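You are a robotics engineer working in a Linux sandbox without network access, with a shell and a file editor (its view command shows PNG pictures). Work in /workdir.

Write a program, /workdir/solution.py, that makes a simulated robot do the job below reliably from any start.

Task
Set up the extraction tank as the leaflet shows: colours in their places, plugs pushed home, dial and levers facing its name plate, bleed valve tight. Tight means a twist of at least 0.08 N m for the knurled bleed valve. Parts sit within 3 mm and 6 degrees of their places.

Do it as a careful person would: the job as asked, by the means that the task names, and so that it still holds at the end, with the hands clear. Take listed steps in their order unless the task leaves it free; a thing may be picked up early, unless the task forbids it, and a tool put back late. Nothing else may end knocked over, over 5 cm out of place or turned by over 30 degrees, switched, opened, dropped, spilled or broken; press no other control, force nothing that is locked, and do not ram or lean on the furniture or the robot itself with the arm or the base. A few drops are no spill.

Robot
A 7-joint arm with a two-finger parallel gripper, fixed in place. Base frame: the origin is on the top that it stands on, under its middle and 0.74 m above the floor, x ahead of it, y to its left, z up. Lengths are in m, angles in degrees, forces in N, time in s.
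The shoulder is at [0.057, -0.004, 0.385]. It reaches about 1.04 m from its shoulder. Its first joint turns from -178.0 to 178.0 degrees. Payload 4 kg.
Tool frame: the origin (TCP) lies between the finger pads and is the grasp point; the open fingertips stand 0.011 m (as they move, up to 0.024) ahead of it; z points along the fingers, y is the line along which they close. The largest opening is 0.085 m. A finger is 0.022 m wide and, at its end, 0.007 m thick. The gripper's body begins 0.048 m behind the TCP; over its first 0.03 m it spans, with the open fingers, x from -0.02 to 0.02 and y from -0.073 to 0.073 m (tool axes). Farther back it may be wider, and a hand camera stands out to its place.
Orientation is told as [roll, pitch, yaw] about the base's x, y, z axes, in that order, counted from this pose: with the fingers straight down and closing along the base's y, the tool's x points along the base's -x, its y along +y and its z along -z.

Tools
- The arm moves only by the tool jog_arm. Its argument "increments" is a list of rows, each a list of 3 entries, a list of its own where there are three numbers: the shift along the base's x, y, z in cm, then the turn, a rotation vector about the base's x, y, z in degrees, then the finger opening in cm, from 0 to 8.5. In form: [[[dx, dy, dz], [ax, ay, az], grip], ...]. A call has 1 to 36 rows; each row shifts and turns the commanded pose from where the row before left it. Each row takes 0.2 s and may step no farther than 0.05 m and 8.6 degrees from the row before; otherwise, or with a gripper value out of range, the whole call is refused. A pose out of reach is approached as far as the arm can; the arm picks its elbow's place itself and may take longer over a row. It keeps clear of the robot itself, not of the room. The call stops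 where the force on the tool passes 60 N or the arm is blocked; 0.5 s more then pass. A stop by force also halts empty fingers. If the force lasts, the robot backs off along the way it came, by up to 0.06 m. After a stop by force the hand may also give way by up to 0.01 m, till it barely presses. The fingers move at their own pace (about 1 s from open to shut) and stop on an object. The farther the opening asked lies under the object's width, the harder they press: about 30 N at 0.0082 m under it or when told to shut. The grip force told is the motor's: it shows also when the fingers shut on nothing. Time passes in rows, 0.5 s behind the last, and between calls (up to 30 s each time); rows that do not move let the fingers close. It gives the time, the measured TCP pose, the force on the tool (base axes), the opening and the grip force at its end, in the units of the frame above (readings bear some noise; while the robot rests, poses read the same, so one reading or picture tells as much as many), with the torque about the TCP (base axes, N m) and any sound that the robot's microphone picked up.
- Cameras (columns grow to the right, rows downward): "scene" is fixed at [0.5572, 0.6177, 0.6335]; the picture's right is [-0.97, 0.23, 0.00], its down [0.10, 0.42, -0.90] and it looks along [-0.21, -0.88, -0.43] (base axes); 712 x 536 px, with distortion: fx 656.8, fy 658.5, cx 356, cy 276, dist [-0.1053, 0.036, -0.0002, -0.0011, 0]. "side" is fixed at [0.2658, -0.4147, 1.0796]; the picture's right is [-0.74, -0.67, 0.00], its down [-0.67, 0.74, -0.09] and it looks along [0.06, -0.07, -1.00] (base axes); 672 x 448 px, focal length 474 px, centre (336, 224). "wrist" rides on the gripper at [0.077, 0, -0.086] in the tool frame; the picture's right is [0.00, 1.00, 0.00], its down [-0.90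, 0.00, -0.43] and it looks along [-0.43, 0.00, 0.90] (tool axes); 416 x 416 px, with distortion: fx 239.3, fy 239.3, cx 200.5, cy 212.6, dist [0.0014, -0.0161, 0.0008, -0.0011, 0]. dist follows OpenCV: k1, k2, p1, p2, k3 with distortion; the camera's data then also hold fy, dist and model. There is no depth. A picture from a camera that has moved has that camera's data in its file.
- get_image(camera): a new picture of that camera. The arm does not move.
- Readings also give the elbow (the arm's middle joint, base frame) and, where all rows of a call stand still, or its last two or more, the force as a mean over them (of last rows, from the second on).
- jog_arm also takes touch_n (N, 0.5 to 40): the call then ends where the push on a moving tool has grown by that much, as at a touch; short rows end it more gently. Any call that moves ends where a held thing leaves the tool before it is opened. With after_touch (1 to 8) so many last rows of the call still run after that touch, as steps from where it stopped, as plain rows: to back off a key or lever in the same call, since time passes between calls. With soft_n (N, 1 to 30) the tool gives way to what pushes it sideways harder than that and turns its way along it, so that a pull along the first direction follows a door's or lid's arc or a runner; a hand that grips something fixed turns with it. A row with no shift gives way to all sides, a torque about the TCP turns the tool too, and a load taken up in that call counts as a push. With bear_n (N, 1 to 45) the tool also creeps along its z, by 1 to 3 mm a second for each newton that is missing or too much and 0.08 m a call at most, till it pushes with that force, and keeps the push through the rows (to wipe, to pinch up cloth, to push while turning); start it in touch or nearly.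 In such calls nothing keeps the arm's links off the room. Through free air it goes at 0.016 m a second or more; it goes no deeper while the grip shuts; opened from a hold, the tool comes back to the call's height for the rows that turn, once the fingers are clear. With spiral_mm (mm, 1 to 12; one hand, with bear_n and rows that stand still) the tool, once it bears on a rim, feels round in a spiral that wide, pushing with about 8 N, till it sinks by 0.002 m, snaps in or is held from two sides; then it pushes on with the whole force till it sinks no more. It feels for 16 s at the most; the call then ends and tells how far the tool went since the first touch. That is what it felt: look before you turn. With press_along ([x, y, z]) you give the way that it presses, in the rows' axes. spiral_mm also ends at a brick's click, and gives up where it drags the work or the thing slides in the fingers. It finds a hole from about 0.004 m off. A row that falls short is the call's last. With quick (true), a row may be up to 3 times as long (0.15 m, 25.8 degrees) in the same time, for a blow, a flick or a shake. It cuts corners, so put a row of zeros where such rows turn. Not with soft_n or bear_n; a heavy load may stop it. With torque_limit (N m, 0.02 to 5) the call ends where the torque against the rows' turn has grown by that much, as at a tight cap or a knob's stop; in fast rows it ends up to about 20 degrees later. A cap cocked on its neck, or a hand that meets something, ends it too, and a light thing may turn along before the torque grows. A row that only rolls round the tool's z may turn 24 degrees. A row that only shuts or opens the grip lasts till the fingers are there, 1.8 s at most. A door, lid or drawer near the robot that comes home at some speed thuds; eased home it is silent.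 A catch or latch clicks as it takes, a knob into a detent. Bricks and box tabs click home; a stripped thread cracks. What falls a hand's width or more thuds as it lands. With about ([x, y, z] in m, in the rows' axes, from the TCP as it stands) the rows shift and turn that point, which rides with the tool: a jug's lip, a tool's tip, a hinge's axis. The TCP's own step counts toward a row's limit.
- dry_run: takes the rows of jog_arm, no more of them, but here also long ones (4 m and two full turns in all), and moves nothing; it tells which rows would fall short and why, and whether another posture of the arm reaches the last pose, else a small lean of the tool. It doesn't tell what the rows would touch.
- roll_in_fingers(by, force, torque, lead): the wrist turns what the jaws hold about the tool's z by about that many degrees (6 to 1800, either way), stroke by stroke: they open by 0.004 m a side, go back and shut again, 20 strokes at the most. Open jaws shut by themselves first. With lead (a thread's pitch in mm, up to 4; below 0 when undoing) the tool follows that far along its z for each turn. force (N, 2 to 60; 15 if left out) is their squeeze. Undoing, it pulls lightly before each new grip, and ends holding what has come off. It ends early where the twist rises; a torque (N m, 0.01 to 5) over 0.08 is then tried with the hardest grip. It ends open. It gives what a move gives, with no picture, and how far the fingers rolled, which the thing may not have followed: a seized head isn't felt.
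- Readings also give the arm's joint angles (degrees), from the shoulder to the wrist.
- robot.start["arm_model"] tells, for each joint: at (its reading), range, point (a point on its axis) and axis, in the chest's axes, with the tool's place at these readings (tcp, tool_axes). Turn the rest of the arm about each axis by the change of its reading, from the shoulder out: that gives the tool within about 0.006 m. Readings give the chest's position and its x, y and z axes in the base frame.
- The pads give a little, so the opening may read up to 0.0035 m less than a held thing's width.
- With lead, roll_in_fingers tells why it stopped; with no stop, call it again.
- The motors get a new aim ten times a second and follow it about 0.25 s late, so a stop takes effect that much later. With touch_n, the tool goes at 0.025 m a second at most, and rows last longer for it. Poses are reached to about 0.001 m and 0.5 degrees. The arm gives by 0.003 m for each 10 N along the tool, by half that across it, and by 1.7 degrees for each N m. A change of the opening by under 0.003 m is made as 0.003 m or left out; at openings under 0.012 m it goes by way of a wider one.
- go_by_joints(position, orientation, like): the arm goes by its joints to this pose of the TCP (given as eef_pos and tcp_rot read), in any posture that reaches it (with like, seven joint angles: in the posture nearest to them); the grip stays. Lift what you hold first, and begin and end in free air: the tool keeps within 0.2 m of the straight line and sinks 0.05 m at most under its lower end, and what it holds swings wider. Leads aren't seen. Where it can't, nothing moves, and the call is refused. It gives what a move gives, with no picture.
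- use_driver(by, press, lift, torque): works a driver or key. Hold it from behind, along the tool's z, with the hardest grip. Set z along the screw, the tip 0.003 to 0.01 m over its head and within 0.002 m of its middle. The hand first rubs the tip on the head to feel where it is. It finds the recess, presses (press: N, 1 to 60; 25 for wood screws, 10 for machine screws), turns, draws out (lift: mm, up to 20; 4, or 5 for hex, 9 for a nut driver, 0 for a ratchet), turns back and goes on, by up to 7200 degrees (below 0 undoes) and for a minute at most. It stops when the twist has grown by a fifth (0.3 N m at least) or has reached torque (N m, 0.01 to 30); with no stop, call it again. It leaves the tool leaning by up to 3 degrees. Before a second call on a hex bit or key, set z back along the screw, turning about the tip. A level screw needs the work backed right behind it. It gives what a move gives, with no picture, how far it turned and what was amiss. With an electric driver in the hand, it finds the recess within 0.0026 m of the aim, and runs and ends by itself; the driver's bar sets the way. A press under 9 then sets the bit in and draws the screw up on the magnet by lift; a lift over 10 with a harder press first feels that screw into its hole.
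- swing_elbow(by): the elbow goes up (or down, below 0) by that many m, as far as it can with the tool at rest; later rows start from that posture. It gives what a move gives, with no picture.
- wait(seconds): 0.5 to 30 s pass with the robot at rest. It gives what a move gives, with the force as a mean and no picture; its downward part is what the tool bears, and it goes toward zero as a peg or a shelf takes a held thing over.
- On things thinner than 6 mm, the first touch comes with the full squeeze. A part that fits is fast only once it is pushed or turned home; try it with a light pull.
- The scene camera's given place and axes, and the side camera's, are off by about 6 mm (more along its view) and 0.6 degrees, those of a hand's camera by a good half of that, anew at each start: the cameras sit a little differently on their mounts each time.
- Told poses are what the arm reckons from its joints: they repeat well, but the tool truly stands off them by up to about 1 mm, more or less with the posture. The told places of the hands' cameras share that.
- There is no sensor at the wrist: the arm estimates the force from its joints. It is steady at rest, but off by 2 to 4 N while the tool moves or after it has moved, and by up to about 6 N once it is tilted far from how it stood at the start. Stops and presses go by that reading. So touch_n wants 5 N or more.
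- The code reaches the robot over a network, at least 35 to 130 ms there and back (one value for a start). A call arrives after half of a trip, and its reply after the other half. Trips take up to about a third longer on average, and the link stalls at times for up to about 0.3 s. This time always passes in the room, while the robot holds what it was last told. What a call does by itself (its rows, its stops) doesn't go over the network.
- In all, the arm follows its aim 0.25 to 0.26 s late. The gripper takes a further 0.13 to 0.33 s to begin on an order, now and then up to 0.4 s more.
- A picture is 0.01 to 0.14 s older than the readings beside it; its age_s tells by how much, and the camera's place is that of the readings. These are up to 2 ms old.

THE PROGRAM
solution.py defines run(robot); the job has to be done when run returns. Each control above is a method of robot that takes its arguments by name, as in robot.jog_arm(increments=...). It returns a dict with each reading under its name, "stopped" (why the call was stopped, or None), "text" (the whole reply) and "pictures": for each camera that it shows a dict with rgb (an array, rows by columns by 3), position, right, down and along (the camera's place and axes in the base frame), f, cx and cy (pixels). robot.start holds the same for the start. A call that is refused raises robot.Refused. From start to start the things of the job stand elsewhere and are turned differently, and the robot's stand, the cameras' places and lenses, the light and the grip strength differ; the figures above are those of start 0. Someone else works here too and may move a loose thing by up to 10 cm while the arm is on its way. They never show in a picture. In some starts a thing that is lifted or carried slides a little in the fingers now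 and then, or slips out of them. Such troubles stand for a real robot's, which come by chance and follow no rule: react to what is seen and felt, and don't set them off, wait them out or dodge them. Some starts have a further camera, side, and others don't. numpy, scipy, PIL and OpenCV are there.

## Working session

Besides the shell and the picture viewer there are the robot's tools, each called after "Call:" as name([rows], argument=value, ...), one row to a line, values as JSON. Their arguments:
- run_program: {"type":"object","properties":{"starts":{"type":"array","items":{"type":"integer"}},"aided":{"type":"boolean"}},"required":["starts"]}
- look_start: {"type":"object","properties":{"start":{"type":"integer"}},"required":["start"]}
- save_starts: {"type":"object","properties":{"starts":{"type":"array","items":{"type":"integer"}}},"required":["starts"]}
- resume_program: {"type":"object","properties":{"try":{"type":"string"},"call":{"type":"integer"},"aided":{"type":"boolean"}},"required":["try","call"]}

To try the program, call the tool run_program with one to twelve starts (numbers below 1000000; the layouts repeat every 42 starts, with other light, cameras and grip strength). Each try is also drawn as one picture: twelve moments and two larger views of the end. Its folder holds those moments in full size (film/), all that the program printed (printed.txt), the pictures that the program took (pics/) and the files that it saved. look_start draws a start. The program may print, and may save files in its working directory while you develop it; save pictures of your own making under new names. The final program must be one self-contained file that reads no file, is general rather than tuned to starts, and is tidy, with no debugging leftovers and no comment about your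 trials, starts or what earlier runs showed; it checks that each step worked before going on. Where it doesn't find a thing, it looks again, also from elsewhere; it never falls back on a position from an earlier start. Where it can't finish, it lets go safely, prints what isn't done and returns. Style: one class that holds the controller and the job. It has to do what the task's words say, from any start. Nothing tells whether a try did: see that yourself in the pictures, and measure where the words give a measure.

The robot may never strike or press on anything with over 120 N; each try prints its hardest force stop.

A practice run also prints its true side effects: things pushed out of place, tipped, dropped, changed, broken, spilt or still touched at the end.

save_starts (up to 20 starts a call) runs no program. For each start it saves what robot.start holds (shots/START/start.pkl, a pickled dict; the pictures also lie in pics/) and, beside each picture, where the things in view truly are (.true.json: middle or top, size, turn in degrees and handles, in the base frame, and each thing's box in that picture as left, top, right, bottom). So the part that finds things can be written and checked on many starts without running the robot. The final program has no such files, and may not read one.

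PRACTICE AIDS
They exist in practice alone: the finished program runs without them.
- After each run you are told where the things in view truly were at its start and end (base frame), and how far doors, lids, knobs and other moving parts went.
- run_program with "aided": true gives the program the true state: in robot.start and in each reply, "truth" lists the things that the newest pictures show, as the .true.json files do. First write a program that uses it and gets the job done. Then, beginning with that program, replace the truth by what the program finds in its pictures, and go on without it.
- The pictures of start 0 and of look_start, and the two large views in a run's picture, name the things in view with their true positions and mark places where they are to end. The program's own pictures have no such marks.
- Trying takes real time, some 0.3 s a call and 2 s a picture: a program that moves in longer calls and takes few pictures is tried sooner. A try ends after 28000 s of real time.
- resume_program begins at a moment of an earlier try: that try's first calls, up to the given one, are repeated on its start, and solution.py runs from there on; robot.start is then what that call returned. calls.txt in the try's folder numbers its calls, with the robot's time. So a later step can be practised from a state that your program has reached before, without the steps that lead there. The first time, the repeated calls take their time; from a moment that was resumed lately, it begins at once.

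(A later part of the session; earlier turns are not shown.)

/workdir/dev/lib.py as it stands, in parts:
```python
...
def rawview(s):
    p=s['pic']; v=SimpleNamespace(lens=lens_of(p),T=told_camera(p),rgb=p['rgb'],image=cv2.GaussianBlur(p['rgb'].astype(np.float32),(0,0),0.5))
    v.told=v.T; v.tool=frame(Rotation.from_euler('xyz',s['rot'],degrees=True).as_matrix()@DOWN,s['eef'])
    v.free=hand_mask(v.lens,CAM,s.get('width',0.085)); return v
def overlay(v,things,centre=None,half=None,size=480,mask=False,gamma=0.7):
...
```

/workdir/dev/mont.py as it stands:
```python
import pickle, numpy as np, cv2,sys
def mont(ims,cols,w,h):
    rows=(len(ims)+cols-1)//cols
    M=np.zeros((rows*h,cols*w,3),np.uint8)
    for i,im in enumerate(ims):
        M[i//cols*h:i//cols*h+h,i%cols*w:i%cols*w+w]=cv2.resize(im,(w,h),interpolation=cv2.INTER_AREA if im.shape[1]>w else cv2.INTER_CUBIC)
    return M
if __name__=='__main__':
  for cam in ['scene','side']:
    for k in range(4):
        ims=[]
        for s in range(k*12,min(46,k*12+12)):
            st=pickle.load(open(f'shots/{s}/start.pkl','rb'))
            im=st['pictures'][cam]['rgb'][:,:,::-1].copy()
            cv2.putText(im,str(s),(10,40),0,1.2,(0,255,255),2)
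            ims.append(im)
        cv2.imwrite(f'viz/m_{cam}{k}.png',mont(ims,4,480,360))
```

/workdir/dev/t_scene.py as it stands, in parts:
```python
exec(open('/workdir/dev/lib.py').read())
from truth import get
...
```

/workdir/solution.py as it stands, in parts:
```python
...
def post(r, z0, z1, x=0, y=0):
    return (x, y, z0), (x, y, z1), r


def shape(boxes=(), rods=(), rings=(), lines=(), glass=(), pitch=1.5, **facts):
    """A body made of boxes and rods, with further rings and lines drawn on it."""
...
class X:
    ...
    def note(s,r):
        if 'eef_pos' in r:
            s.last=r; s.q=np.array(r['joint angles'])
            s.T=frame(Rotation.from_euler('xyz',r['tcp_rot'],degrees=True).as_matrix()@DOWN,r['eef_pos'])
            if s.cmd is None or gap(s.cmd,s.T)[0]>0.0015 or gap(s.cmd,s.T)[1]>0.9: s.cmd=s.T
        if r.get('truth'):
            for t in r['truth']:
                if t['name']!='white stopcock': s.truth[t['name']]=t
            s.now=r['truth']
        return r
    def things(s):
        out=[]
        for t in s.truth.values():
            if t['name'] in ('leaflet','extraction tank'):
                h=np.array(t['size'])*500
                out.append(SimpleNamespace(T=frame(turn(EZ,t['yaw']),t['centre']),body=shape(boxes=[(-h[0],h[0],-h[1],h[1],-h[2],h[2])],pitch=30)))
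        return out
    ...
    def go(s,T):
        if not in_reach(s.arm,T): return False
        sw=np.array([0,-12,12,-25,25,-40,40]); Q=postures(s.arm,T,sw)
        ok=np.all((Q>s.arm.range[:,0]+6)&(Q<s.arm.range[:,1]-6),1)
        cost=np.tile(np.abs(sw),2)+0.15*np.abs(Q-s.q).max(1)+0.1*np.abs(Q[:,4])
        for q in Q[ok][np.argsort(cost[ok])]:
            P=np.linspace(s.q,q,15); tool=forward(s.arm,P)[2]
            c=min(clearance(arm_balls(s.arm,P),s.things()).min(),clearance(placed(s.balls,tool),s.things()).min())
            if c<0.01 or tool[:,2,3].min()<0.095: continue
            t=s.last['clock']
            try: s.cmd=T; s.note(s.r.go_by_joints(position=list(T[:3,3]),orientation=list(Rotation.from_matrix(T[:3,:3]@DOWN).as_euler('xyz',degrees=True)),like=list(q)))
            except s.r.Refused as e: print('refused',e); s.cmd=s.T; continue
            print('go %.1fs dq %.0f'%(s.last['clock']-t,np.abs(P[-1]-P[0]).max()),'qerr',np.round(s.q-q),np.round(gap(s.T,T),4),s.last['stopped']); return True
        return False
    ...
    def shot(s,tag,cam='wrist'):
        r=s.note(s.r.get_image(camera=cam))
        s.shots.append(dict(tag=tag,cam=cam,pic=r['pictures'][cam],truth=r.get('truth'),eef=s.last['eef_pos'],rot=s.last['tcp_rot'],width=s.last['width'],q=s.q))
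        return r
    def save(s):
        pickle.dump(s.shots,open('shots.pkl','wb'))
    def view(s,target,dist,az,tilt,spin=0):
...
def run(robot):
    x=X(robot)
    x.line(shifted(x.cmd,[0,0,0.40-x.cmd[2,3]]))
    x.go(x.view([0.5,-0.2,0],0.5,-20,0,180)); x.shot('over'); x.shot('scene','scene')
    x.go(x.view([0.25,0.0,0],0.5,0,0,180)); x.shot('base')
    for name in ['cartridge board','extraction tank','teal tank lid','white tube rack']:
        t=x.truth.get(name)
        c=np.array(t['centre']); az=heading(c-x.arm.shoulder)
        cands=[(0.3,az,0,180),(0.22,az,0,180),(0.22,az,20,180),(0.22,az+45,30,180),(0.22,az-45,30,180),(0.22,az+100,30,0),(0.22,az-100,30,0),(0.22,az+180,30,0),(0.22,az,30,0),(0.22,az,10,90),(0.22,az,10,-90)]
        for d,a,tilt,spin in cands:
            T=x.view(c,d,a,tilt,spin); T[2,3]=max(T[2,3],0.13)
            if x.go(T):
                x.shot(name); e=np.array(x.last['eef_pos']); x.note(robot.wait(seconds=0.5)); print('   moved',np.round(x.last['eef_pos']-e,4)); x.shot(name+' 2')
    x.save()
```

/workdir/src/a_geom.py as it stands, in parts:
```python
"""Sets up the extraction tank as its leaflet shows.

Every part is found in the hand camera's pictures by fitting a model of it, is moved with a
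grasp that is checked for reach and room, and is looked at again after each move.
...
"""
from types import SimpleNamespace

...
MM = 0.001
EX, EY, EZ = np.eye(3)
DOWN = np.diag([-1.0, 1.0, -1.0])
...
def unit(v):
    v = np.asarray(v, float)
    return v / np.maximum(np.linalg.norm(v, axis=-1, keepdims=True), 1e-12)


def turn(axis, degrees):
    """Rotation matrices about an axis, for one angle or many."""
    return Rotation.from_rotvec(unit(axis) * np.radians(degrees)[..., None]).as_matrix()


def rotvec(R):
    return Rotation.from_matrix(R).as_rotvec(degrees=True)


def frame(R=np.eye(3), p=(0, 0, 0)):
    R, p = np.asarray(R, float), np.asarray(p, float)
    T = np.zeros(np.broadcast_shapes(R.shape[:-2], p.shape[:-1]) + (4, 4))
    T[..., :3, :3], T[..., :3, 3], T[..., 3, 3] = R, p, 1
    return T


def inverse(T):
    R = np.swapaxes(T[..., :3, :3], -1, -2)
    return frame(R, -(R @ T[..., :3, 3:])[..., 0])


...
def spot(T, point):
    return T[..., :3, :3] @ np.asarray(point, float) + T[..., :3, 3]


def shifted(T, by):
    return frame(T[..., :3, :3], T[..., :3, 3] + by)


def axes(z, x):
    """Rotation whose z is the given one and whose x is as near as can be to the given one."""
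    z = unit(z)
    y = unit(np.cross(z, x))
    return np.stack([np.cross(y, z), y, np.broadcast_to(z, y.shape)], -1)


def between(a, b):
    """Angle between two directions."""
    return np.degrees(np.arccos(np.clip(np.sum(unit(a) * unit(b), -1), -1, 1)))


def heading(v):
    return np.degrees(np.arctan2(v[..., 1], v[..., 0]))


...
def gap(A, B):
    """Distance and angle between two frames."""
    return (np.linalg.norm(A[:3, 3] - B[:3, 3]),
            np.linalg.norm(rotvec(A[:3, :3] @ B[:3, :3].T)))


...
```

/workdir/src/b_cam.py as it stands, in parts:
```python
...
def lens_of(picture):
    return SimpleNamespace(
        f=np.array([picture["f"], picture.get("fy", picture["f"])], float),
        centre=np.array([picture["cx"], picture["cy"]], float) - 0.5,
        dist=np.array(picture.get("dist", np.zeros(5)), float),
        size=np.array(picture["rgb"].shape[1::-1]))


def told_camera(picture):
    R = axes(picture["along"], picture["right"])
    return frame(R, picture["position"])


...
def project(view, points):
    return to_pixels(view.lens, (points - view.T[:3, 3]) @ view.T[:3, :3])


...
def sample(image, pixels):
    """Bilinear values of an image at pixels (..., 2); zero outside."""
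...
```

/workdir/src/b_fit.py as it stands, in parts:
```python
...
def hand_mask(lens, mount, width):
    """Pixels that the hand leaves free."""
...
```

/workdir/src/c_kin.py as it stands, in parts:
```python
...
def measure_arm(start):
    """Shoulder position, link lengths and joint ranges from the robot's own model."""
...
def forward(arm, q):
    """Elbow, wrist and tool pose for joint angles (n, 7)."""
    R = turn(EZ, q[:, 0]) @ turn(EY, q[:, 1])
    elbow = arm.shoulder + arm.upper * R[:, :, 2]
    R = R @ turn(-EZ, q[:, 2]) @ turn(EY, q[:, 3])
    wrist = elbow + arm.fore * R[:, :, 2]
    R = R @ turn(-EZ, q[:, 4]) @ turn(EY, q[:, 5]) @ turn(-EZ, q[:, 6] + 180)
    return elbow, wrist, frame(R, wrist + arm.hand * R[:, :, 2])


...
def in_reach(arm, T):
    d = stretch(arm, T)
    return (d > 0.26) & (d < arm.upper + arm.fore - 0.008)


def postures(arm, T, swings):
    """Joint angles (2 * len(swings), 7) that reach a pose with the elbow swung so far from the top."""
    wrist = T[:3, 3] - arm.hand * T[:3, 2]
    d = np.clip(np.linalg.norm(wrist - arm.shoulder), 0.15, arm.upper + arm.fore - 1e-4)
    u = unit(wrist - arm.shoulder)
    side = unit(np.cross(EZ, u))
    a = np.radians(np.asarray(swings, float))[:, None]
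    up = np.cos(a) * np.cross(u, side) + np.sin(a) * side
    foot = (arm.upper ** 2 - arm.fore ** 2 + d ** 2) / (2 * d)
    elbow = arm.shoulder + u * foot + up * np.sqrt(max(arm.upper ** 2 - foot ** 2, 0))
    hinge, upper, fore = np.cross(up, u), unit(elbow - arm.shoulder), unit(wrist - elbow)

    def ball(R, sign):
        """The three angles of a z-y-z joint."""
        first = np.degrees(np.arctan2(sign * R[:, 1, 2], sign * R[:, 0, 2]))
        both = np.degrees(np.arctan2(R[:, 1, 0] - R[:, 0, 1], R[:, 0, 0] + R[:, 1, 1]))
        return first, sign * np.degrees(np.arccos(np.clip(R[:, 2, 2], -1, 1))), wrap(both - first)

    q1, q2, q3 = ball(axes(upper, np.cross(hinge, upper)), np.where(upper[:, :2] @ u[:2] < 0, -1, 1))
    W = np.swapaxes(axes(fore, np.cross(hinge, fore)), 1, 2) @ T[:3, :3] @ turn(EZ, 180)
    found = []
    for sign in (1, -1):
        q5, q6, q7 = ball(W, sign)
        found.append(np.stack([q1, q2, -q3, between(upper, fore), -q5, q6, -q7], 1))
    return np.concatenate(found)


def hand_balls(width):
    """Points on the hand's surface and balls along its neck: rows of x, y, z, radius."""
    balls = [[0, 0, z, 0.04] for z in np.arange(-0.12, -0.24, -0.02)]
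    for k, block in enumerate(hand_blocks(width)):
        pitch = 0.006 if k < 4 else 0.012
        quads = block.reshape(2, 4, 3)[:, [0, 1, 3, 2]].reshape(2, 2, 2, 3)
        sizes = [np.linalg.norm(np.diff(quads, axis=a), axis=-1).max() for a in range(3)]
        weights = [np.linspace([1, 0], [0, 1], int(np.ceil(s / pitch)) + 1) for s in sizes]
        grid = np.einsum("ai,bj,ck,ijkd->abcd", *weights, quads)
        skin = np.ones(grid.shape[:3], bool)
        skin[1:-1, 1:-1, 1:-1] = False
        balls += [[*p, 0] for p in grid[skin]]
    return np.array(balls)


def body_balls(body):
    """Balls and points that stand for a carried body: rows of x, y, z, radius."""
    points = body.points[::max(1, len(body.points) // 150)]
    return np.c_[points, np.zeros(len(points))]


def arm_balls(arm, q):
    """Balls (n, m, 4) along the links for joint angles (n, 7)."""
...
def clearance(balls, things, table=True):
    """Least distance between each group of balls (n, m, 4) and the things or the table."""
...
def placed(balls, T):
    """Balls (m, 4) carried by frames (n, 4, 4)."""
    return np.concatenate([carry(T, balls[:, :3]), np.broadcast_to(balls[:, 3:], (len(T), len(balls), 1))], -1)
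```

View /workdir/viz/a.png

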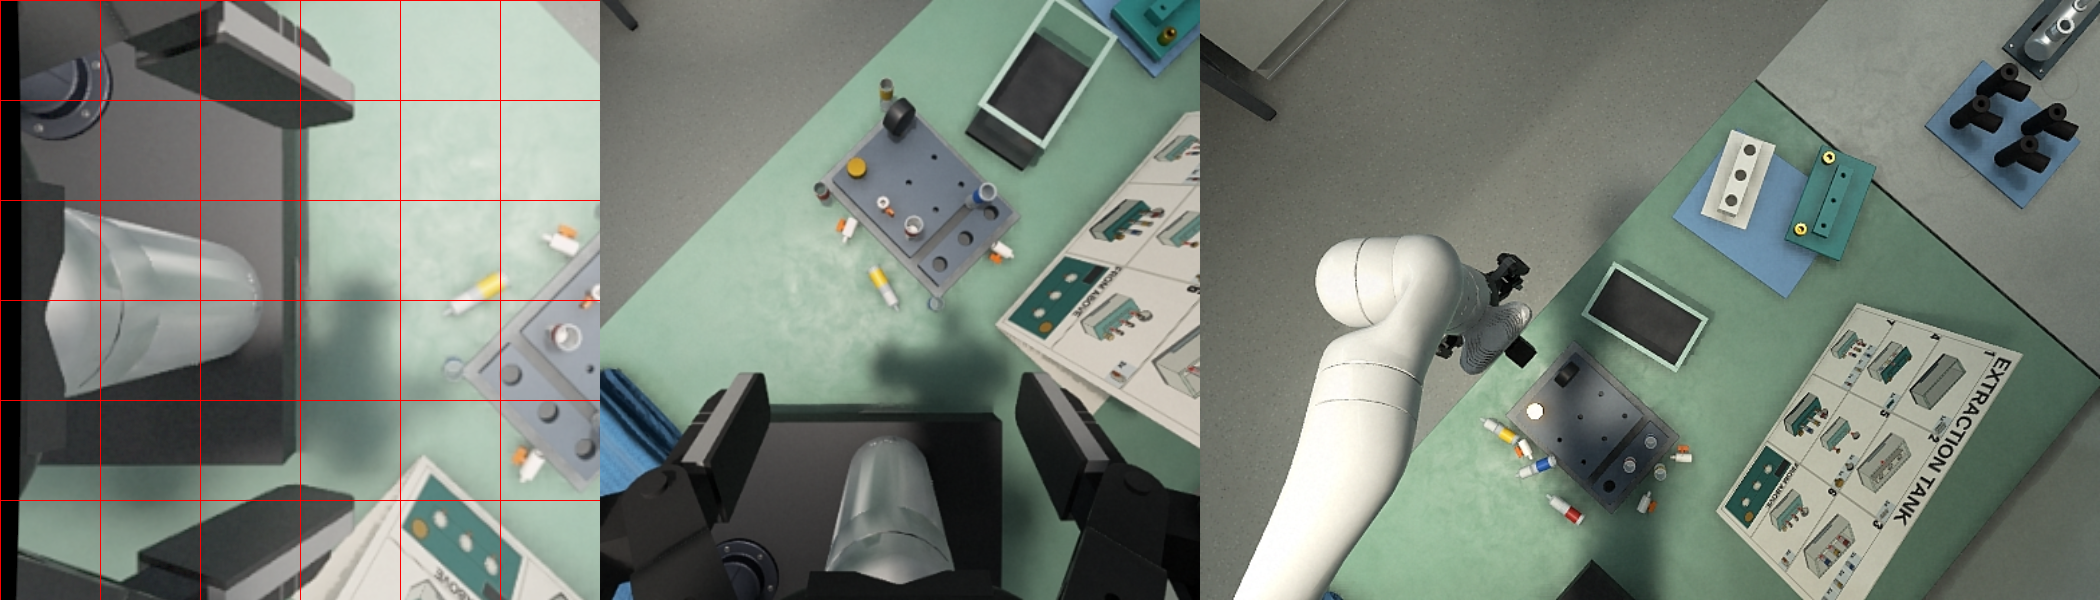

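```bash
cd /workdir; cat > src/d_motion.py <<'E'


class TankJob:
    """The arm's controller and the job that it does."""

    def __init__(self, robot):
        self.robot = robot
        self.arm = measure_arm(robot.start)
        self.mount = CAMERA
        self.things = {"stand": SimpleNamespace(body=STAND, T=frame())}
        self.views = []
        self.held = None
        self.opening = WIDE
        self.aim = None
        self.note(robot.start)
        self.camera_offsets = []

    # ------------------------------------------------------------ moving

    def note(self, reply):
        self.reply, self.joints, self.width = reply, np.array(reply["joint angles"]), reply["width"]
        self.tool = frame(Rotation.from_euler("xyz", reply["tcp_rot"], degrees=True).as_matrix() @ DOWN,
                          reply["eef_pos"])
        if self.aim is None or reply["stopped"] or np.any(np.greater(gap(self.aim, self.tool), (2 * MM, 1.2))):
            self.aim = self.tool
        if self.held:
            self.held.T = self.tool @ self.held.in_hand
        return reply

    def line(self, T, step=0.02, **options):
        """Moves the tool straight to a pose."""
        shift, twist = T[:3, 3] - self.aim[:3, 3], rotvec(T[:3, :3] @ self.aim[:3, :3].T)
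        n = int(np.clip(np.ceil(max(np.linalg.norm(shift) / step, np.linalg.norm(twist) / 7)), 1, 36))
        self.aim = T
        row = [list(shift / n * 100), list(twist / n), self.opening * 100]
        return self.note(self.robot.jog_arm(increments=[row] * n, **options))

    def set_opening(self, opening):
        self.opening = float(np.clip(opening, 0, WIDE))
        return self.line(self.aim)

    def obstacles(self, *skip):
        return [t for t in self.things.values() if t is not self.held and not any(t is s for s in skip)]

    def load_balls(self):
        """Balls in the tool's frame that cover the hand and what it holds."""
        balls = hand_balls(round(self.width, 3))
        if self.held:
            balls = np.r_[balls, placed(body_balls(self.held.body), self.held.in_hand[None])[0]]
        return balls

    def arm_room(self, joints):
        return clearance(arm_balls(self.arm, joints), self.obstacles())

    def good_postures(self, T, near):
        """Joint angles that reach a pose with room for the links, the easiest first."""
        swings = np.array([0, -12, 12, -25, 25, -40, 40, -55, 55])
        found = postures(self.arm, T, swings)
        spare = np.minimum(found - self.arm.range[:, 0], self.arm.range[:, 1] - found)
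        spare[:, 3] += 6
        cost = (0.6 * np.tile(np.abs(swings), 2) + 0.15 * np.abs(found - near).max(1)
                + 0.1 * np.abs(found[:, 4]) + 2 * np.maximum(22 - spare.min(1), 0)
                + 2 * np.maximum(18 - np.abs(found[:, 5]), 0))
        good = (spare.min(1) > 7) & in_reach(self.arm, T)
        if good.any():
            good[good] = self.arm_room(found[good]) > 0.025
        order = np.argsort(cost[good])
        return found[good][order], cost[good][order]

    def leg_is_clear(self, start, end):
        path = np.linspace(start, end, int(np.abs(end - start).max() / 3) + 4)
        room = self.arm_room(path)
        if room.min() < min(0.02, room[0] - MM):
            return False
        room = clearance(placed(self.load_balls(), forward(self.arm, path)[2]), self.obstacles())
        return room.min() > min(0.015, 0.8 * room[0] - MM, 0.8 * room[-1] - MM)

    def raised(self, joints, lift):
        T = shifted(forward(self.arm, joints[None])[2][0], lift * EZ)
        found = postures(self.arm, pulled_in(self.arm, T), np.arange(-60, 61, 5))
        return found[np.abs(found - joints).sum(1).argmin()]

    def route(self, end):
        """Joint angles to pass on the way to the given ones, or None."""
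        start, middle = self.joints, (self.joints + end) / 2
        ways = [[]]
        for lift in (0.04, 0.08, 0.14, 0.22, 0.32):
            a, b, m = (self.raised(q, lift) for q in (start, end, middle))
            ways += [[m], [a], [b], [a, b], [a, m, b]]
        for way in ways:
            stops = [start, *way, end]
            inside = all(np.all((q > self.arm.range[:, 0] + 2) & (q < self.arm.range[:, 1] - 2)) for q in way)
            if inside and all(self.leg_is_clear(a, b) for a, b in zip(stops, stops[1:])):
                return [q for a, b in zip(stops, stops[1:]) for q in straight_legs(self.arm, a, b)]
        return None

    def travel(self, T):
        """Takes the tool to a pose in free air; tells whether it got there."""
        for end in self.good_postures(T, self.joints)[0][:4]:
            stops = self.route(end)
            if stops is None:
                continue
            poses = [*forward(self.arm, np.array(stops))[2][:-1], T]
            try:
                for pose, joints in zip(poses, stops):
                    self.aim = pose
                    angles = Rotation.from_matrix(pose[:3, :3] @ DOWN).as_euler("xyz", degrees=True)
                    self.note(self.robot.go_by_joints(
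                        position=list(pose[:3, 3]), orientation=list(angles), like=list(joints)))
                    if self.reply["stopped"]:
                        return False
            except self.robot.Refused:
                self.aim = self.tool
                continue
            return True
        return False

    # ------------------------------------------------------------ looking

    def shoot(self):
        """Takes a picture with the hand camera."""
        picture = self.robot.get_image(camera="wrist")["pictures"]["wrist"]
        told = told_camera(picture)
        self.camera_offsets.append(told[:3, 3] - spot(self.tool, CAMERA[:3, 3]))
        tool = shifted(told, -np.median(self.camera_offsets, 0)) @ inverse(CAMERA)
        self.views.append(make_view(picture, tool, self.mount, self.width))
        return self.views[-1]

    def look_at(self, point, distance, tilts=(0, 15, 30), unlike=(), side=None):
        """Takes a picture of a point, from another side than the given views; None if it can't."""
        tilt, bearing, spin = (g.ravel() for g in np.meshgrid(tilts, np.arange(0, 360, 30), np.arange(0, 360, 30)))
        keep = (tilt > 0) | (bearing == 0)
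        tilt, bearing, spin = tilt[keep], bearing[keep], spin[keep]
        R = turn(EZ, bearing) @ turn(EY, 180 - tilt) @ turn(EZ, spin)
        sight = R[:, :, 2]
        tools = frame(R @ turn(EX, -8), point - distance * sight) @ inverse(self.mount)
        cost = 0.25 * Rotation.from_matrix(tools[:, :3, :3] @ self.tool[:3, :3].T).magnitude() * 180 / np.pi
        cost += 100 * np.linalg.norm(tools[:, :3, 3] - self.tool[:3, 3], axis=1)
        cost += 1.5 * np.maximum(between(tools[:, :3, 2], -EZ) - 35, 0)
        for view in unlike:
            cost += 3 * np.maximum(35 - between(sight, point - view.T[:3, 3]), 0)
        if side is not None:
            cost += between(-sight, side)
        tries = 0
        for k in np.argsort(cost + 1000 * ~in_reach(self.arm, tools))[:60]:
            if clearance(placed(self.load_balls(), tools[k:k + 1]), self.obstacles())[0] > 0.02 \
                    and len(self.good_postures(tools[k], self.joints)[0]):
                if self.travel(tools[k]):
                    return self.shoot()
                tries += 1
                if tries == 3:
                    break
        return None
E
python3 - <<'E'
import re
s=open('/workdir/src/c_kin.py').read()
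s=s.replace('''def postures(''','''def pulled_in(arm, T):
    """The pose, drawn toward the shoulder if it is out of reach."""
    out = T[:3, 3] - arm.hand * T[:3, 2] - arm.shoulder
    return shifted(T, -unit(out) * max(np.linalg.norm(out) - (arm.upper + arm.fore - 0.012), 0))


def straight_legs(arm, start, end):
    """Stops between two postures, so close that the tool keeps near the straight line between them."""
    path = forward(arm, np.linspace(start, end, 9))[2][:, :3, 3]
    bulge = np.linalg.norm(path - np.linspace(path[0], path[-1], 9), axis=1).max()
    if bulge < 0.15 and path[:, 2].min() > min(path[0, 2], path[-1, 2]) - 0.035:
        return [end]
    middle = (start + end) / 2
    return straight_legs(arm, start, middle) + straight_legs(arm, middle, end)


def postures(''')
s=s.replace("def hand_balls(width):","@lru_cache(None)\ndef hand_balls(width):")
open('/workdir/src/c_kin.py','w').write(s)
s=open('/workdir/src/a_geom.py').read()
s=s.replace("from types import","from functools import lru_cache\nfrom types import")
open('/workdir/src/a_geom.py','w').write(s)
E
cat > src/c_parts.py <<'E'


# ---------------------------------------------------------------- the robot and the things of the job

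WIDE = 0.085
CAMERA = frame(axes([-0.4301, 0, 0.9027], EY), [0.077, 0, -0.087])
STAND = shape(boxes=[(-300, 105, -165, 600, 0, 50)], rods=[post(75, 0, 300)], pitch=200)


def make_view(picture, tool, mount, width):
    lens = lens_of(picture)
    return SimpleNamespace(lens=lens, tool=tool, T=tool @ mount, rgb=picture["rgb"], width=width,
                           image=cv2.GaussianBlur(picture["rgb"].astype(np.float32), (0, 0), 0.5),
                           free=hand_mask(lens, mount, width))
E
cat > dev/collect.py <<'E'


import pickle,time
class Spy:
    def __init__(s,r): s.r=r; s.start=r.start; s.Refused=r.Refused; s.truth={}; s.shots=[]; s.tag=''; s.last=r.start; s.see(r.start)
    def see(s,r):
        for t in r.get('truth') or []:
            k=t['name']
            if k=='white stopcock':
                k=next((n for n,o in s.truth.items() if 'stopcock' in n and np.linalg.norm(np.subtract(o['centre'],t['centre']))<0.008),'white stopcock %d'%sum('stopcock' in n for n in s.truth))
            s.truth[k]=t
    def __getattr__(s,n):
        def f(**kw):
            r=getattr(s.r,n)(**kw); s.see(r)
            if 'eef_pos' in r:
                s.last=r
                if r['stopped']: print('STOP',n,r['stopped'])
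                if n=='go_by_joints':
                    e=np.abs(np.subtract(r['joint angles'],kw['like'])).max()
                    if e>6: print('qerr',np.round(np.subtract(r['joint angles'],kw['like'])))
            if n=='get_image': s.shots.append(dict(tag=s.tag,cam=kw['camera'],pic=r['pictures'][kw['camera']],truth=r.get('truth'),eef=s.last['eef_pos'],rot=s.last['tcp_rot'],width=s.last['width'],clock=s.last['clock']))
            return r
        return f
def run(robot):
    r=Spy(robot); j=TankJob(r)
    def sync():
        for k,t in r.truth.items():
            h=np.array(t['size'])*500
            if t['tilt']>20: h[:2]=h.max()
            if np.linalg.norm(t['centre'][:2])<1.1: j.things[k]=SimpleNamespace(T=frame(turn(EZ,t['yaw']),t['centre']),body=shape(boxes=[(-h[0],h[0],-h[1],h[1],-h[2],h[2])],pitch=30))
    def look(tag,*a,**k):
        r.tag=tag; t=time.process_time(); v=j.look_at(*a,**k); sync()
        print(tag,'FAIL' if v is None else '',j.reply['clock'],'cpu %.1f'%(time.process_time()-t)); return v
    p=robot.start['pictures']['scene']; v=SimpleNamespace(lens=lens_of(p),T=told_camera(p))
    g=np.arange(-0.85,0.85,0.01); P=np.stack(np.broadcast_arrays(g[None],g[:,None],0.),-1)
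    im=sample(p['rgb'],project(v,P)); f=im.astype(float)+5
    green=np.log(f[...,1]/np.sqrt(f[...,0]*f[...,2])); rr=np.hypot(P[...,0],P[...,1]); ring=(rr>0.35)&(rr<0.85)&(im.sum(2)>0)
    h=heading(P[ring&(green>0.65*np.percentile(green[ring],92))].mean(0))
    j.line(shifted(j.aim,[0,0,0.40-j.aim[2,3]]),0.04); sync()
    at=lambda d,a:turn(EZ,a)@EX*d
    look('over',at(0.58,h),0.5,(0,))
    look('over',at(0.78,h-8),0.48,(15,25),side=at(-0.4,h)+EZ)
    look('over',at(0.42,h+22),0.45,(0,15))
    c=np.array(r.truth['cartridge board']['centre']); seen=[]
    seen.append(look('board',c,0.32,(0,)))
    for a in (45,135,225,315):
        d=turn(EZ,r.truth['cartridge board']['yaw']+a)@EX
        seen.append(look('board',c+0.04*d,0.27,(20,30),side=d*0.5+EZ))
    for k in list(r.truth):
        if any(w in k for w in ('collection','sorbent','white stopcock','vacuum gauge','bleed')) and np.linalg.norm(r.truth[k]['centre'][:2])<0.85:
            c=np.array(r.truth[k]['centre']); a=look(k,c,0.17,(15,25))
            if a: look(k,c,0.17,(15,25,35),unlike=[a])
    for k,d in (('extraction tank',0.24),('teal tank lid',0.22),('white tube rack',0.22)):
        c=np.array(r.truth[k]['centre']); a=look(k,c,d,(0,15,30))
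        if a: look(k,c,d,(0,15,30,40),unlike=[a])
    pickle.dump(r.shots,open('shots.pkl','wb'))
E
cat src/*.py dev/collect.py > solution.py; python3 -c "import solution"
```

```text
(no output)
```

Call:
run_program(starts=[0,22], aided=true)

```text
start 0: the program ran to its end; ended at 131 s after 81 calls; force stops 0; side effects: none; picture: runs/009_start0/film.png
truly, at the start (base frame, m): extraction tank middle [0.31, -0.461, 0.036], turned -169.0 degrees; white tube rack middle [0.351, -0.745, 0.021], turned 112.0 degrees; teal tank lid middle [0.208, -0.817, 0.021], turned -70.0 degrees; red collection tube middle [0.17, -0.27, 0.031], turned 90.0 degrees; yellow collection tube middle [0.125, -0.293, 0.025], turned -65.0 degrees; blue collection tube middle [0.17, -0.32, 0.031], turned 90.0 degrees; vacuum gauge middle [0.34, -0.31, 0.043], turned 90.0 degrees; knurled bleed valve middle [0.34, -0.23, 0.024], turned 90.0 degrees; white stopcock middle [0.116, -0.335, 0.006], turned -50.0 degrees; red sorbent cartridge middle [0.201, -0.142, 0.01], turned -92.0 degrees; white stopcock middle [0.103, -0.241, 0.006], turned -164.0 degrees; yellow sorbent cartridge middle [0.367, -0.163, 0.01], turned 92.0 degrees; white stopcock middle [0.311, -0.165, 0.006], turned 72.0 degrees; blue sorbent cartridge middle [0.28, -0.157, 0.012], turned 9.0 degrees; cartridge board middle [0.255, -0.27, 0.012], turned 90.0 degrees
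truly, at the end (base frame, m): extraction tank middle [0.31, -0.461, 0.036], turned -169.0 degrees; white tube rack middle [0.351, -0.745, 0.021], turned 112.0 degrees; teal tank lid middle [0.208, -0.817, 0.021], turned -70.0 degrees; red collection tube middle [0.17, -0.27, 0.031], turned 90.0 degrees; yellow collection tube middle [0.125, -0.293, 0.025], turned -65.0 degrees; blue collection tube middle [0.17, -0.32, 0.031], turned 90.0 degrees; vacuum gauge middle [0.34, -0.31, 0.043], turned 90.0 degrees; knurled bleed valve middle [0.34, -0.23, 0.024], turned 90.0 degrees; white stopcock middle [0.116, -0.335, 0.006], turned -50.0 degrees; red sorbent cartridge middle [0.201, -0.142, 0.01], turned -92.0 degrees; white stopcock middle [0.103, -0.241, 0.006], turned -164.0 degrees; yellow sorbent cartridge middle [0.367, -0.163, 0.01], turned 92.0 degrees; white stopcock middle [0.311, -0.165, 0.006], turned 72.0 degrees; blue sorbent cartridge middle [0.28, -0.157, 0.012], turned 9.0 degrees; lid board middle [0.284, -0.73, 0.003], turned 96.0 degrees; leaflet middle [-0.059, -0.524, 0.133], turned 97.0 degrees
over  4.3 cpu 0.0
over  7.9 cpu 0.0
over  10.3 cpu 0.0
board  12.6 cpu 0.0
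board  15.7 cpu 0.0
board  20.1 cpu 0.0
board  22.9 cpu 0.0
board  26.4 cpu 0.0
red collection tube  29.1 cpu 0.0
red collection tube  31.8 cpu 0.0
yellow collection tube  32.9 cpu 0.0
yellow collection tube  39.0 cpu 0.1
blue collection tube  41.2 cpu 0.0
blue collection tube  49.7 cpu 0.1
vacuum gauge  51.6 cpu 0.0
vacuum gauge  54.4 cpu 0.0
knurled bleed valve  55.8 cpu 0.0
knurled bleed valve  58.5 cpu 0.0
white stopcock 0  62.6 cpu 0.1
white stopcock 0 FAIL 62.6 cpu 0.1
red sorbent cartridge  68.7 cpu 0.1
red sorbent cartridge  74.2 cpu 0.1
white stopcock 1  78.9 cpu 0.1
white stopcock 1 FAIL 78.9 cpu 0.1
yellow sorbent cartridge  83.4 cpu 0.1
yellow sorbent cartridge  90.9 cpu 0.1
white stopcock 2  92.4 cpu 0.0
white stopcock 2  97.6 cpu 0.1
blue sorbent cartridge  99.1 cpu 0.0
blue sorbent cartridge  105.3 cpu 0.1
extraction tank  108.5 cpu 0.0
extraction tank  113.2 cpu 0.0
teal tank lid  118.8 cpu 0.0
teal tank lid  124.0 cpu 0.0
white tube rack  125.5 cpu 0.0
white tube rack  131.1 cpu 0.0

start 22: the program ran to its end; ended at 148 s after 85 calls; force stops 0; side effects: none; picture: runs/009_start22/film.png
truly, at the start (base frame, m): extraction tank middle [0.513, -0.203, 0.036], turned -143.0 degrees; white tube rack middle [0.842, -0.359, 0.021], turned 70.0 degrees; teal tank lid middle [0.687, -0.467, 0.021], turned -44.0 degrees; red collection tube middle [0.281, -0.128, 0.025], turned -7.0 degrees; yellow collection tube middle [0.225, -0.07, 0.025], turned -146.0 degrees; blue collection tube middle [0.382, -0.141, 0.031], turned 135.0 degrees; vacuum gauge middle [0.495, -0.014, 0.043], turned 135.0 degrees; knurled bleed valve middle [0.438, 0.043, 0.024], turned 135.0 degrees; white stopcock middle [0.363, 0.033, 0.008],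 turned 135.0 degrees; red sorbent cartridge middle [0.275, 0.032, 0.01], turned 108.0 degrees; white stopcock middle [0.338, -0.179, 0.006], turned -179.0 degrees; yellow sorbent cartridge middle [0.539, 0.044, 0.01], turned -125.0 degrees; white stopcock middle [0.416, 0.099, 0.008], turned 164.0 degrees; blue sorbent cartridge middle [0.34, -0.029, 0.03], turned -31.0 degrees; leaflet middle [0.286, -0.44, 0.133], turned 131.0 degrees; cartridge board middle [0.407, -0.046, 0.012], turned 135.0 degrees
truly, at the end (base frame, m): extraction tank middle [0.513, -0.203, 0.036], turned -143.0 degrees; white tube rack middle [0.842, -0.359, 0.021], turned 70.0 degrees; teal tank lid middle [0.687, -0.467, 0.021], turned -44.0 degrees; red collection tube middle [0.281, -0.128, 0.025], turned -7.0 degrees; yellow collection tube middle [0.225, -0.07, 0.025], turned -146.0 degrees; blue collection tube middle [0.382, -0.141, 0.031], turned 135.0 degrees; vacuum gauge middle [0.495, -0.014, 0.043], turned 135.0 degrees; knurled bleed valve middle [0.438, 0.043, 0.024], turned 135.0 degrees; white stopcock middle [0.363, 0.033, 0.008], turned 135.0 degrees; red sorbent cartridge middle [0.275, 0.032, 0.01], turned 108.0 degrees; white stopcock middle [0.338, -0.179, 0.006], turned -179.0 degrees; yellow sorbent cartridge middle [0.539, 0.044, 0.01], turned -125.0 degrees; white stopcock middle [0.416, 0.099, 0.008], turned 164.0 degrees; blue sorbent cartridge middle [0.34, -0.029, 0.03], turned -31.0 degrees; lid board middle [0.736, -0.37, 0.003], turned 138.0 degrees; manifold y valve middle [0.882, -0.714, 0.045], turned -45.0 degrees
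over  5.2 cpu 0.0
over  8.5 cpu 0.0
over  10.8 cpu 0.0
board  13.1 cpu 0.0
board  16.3 cpu 0.0
board  19.5 cpu 0.0
board  22.2 cpu 0.0
board  25.3 cpu 0.0
qerr [ 1. -0.  2. -0. -8. -0.  8.]
red collection tube  29.6 cpu 0.1
red collection tube  34.8 cpu 0.0
yellow collection tube  37.0 cpu 0.0
yellow collection tube  41.0 cpu 0.1
blue collection tube  44.0 cpu 0.0
blue collection tube  48.8 cpu 0.0
vacuum gauge  52.0 cpu 0.0
vacuum gauge  55.4 cpu 0.0
knurled bleed valve  56.7 cpu 0.0
knurled bleed valve  62.7 cpu 0.0
white stopcock 0  69.3 cpu 0.1
white stopcock 0  75.3 cpu 0.0
red sorbent cartridge  76.9 cpu 0.0
red sorbent cartridge  84.8 cpu 0.1
white stopcock 1  90.2 cpu 0.1
white stopcock 1  93.2 cpu 0.1
yellow sorbent cartridge  97.9 cpu 0.2
yellow sorbent cartridge  101.4 cpu 0.0
white stopcock 2  104.4 cpu 0.0
white stopcock 2  109.6 cpu 0.0
blue sorbent cartridge  112.1 cpu 0.0
blue sorbent cartridge  119.4 cpu 0.1
extraction tank  122.3 cpu 0.0
extraction tank  125.6 cpu 0.0
teal tank lid  128.7 cpu 0.0
teal tank lid  135.8 cpu 0.1
white tube rack  144.2 cpu 0.1
white tube rack  147.7 cpu 0.0
```

```bash
cd /workdir; cat > /tmp/t.py <<'E'
exec(open('/workdir/dev/lib.py').read())
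ims=[]
for r in ('009_start0','009_start22'):
    S=pickle.load(open(f'/workdir/runs/{r}/shots.pkl','rb'))
    for i,s in enumerate(S):
        if any(w in s['tag'] for w in ('stopcock','gauge','valve','red ','yellow sorb')):
            im=s['pic']['rgb'][:,:,::-1]; cx,cy=200,178
            for c in (cy,246):
                pass
            v=rawview(s); t=min(s['truth'],key=lambda t:np.linalg.norm(project(v,np.array([t['centre']]))[0]-[200,210])+1000*(t['name'] not in s['tag']))
            o=overlay(v,[],t['centre'],55,275,gamma=0.8); cv2.putText(o,f"{r[9:]}:{i}",(3,15),0,.5,(0,0,255),1); ims.append(o)
            if i==14: print(project(v,np.array([t['centre']])))
cv2.imwrite('/workdir/viz/a.png',mont(ims[:28],7,275,275))
E
python3 /tmp/t.py
```

```text
[[202.236 176.984]]
[[201.8904 178.6352]]
```

View /workdir/viz/a.png

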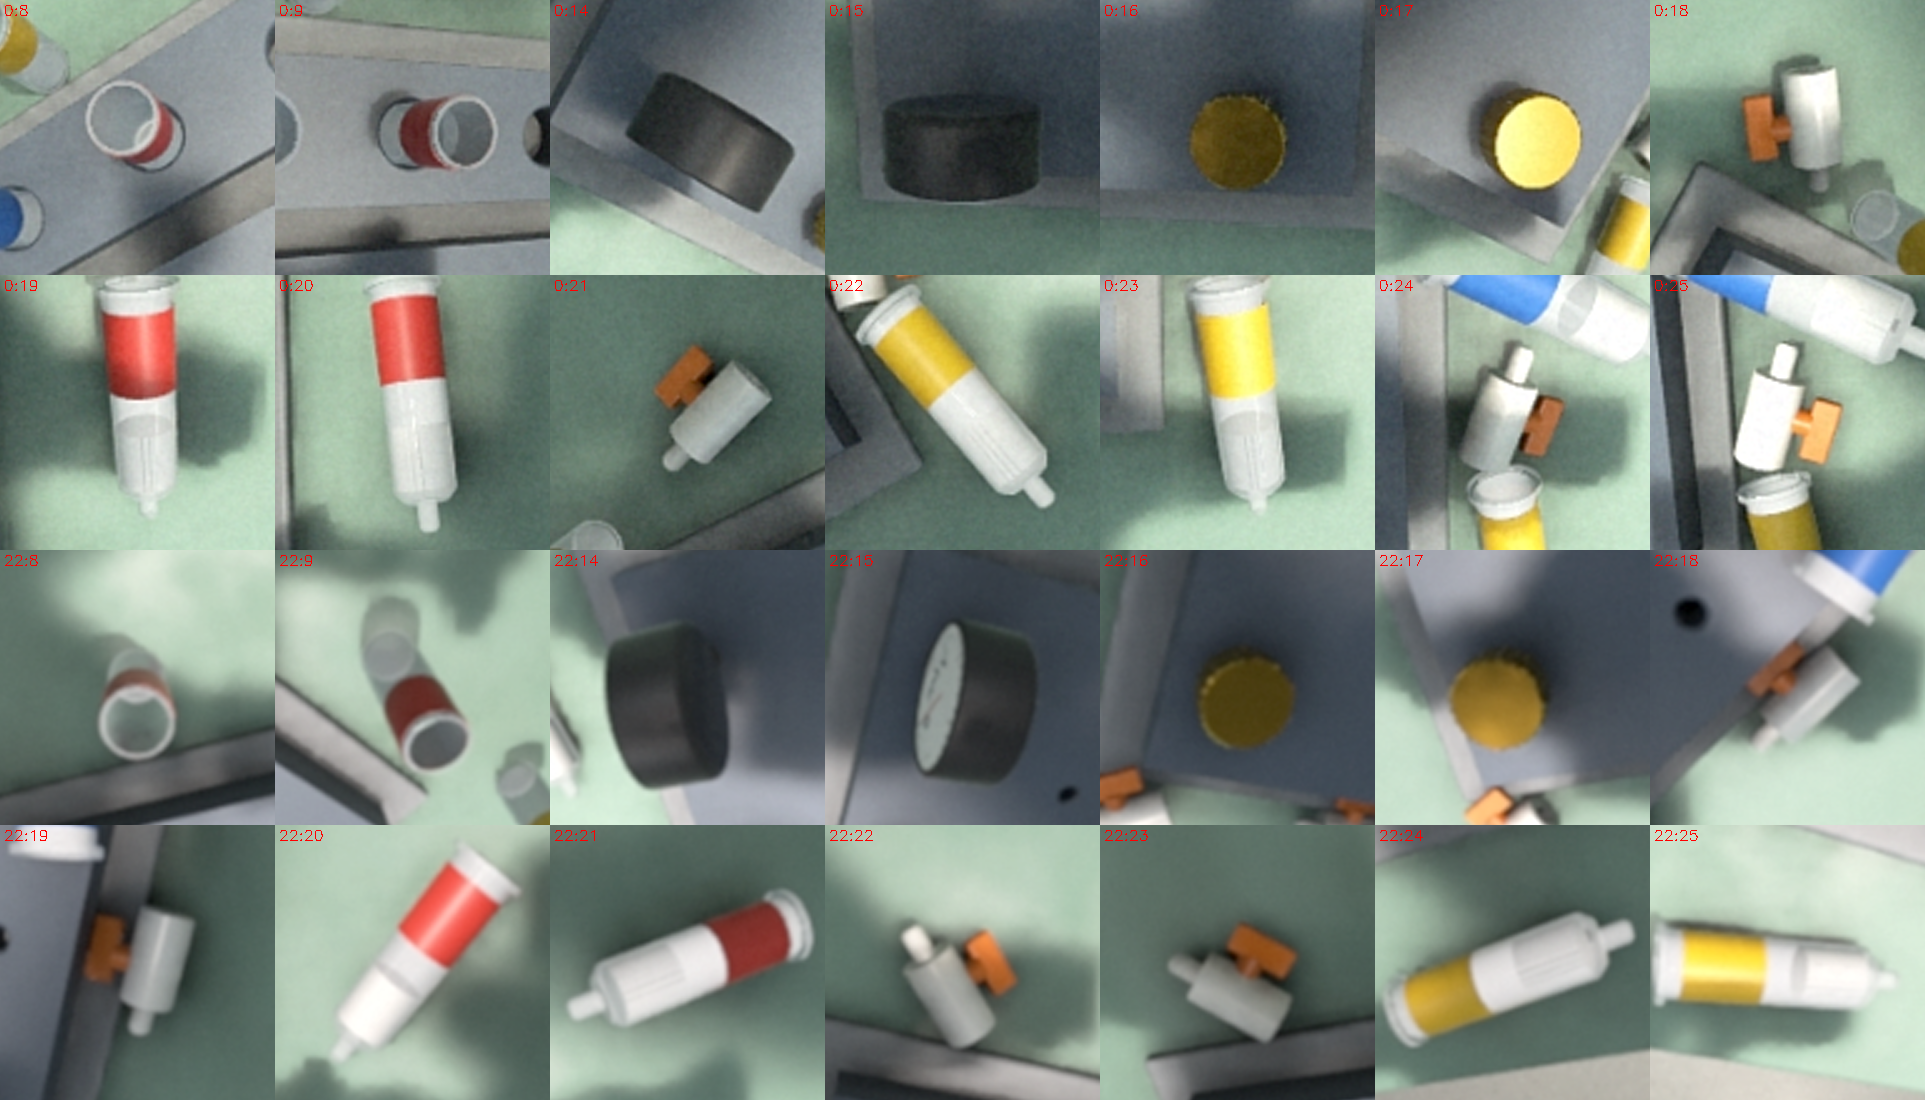

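```bash
cd /workdir; sed -i "s/        print(tag,'FAIL' if v is None else '',j.reply\['clock'\],'cpu %.1f'%(time.process_time()-t)); return v/        if v is None: print(tag,'FAIL')\n        return v/" dev/collect.py; cat src/*.py dev/collect.py > solution.py; python3 -c "import solution"
```

```text
(no output)
```

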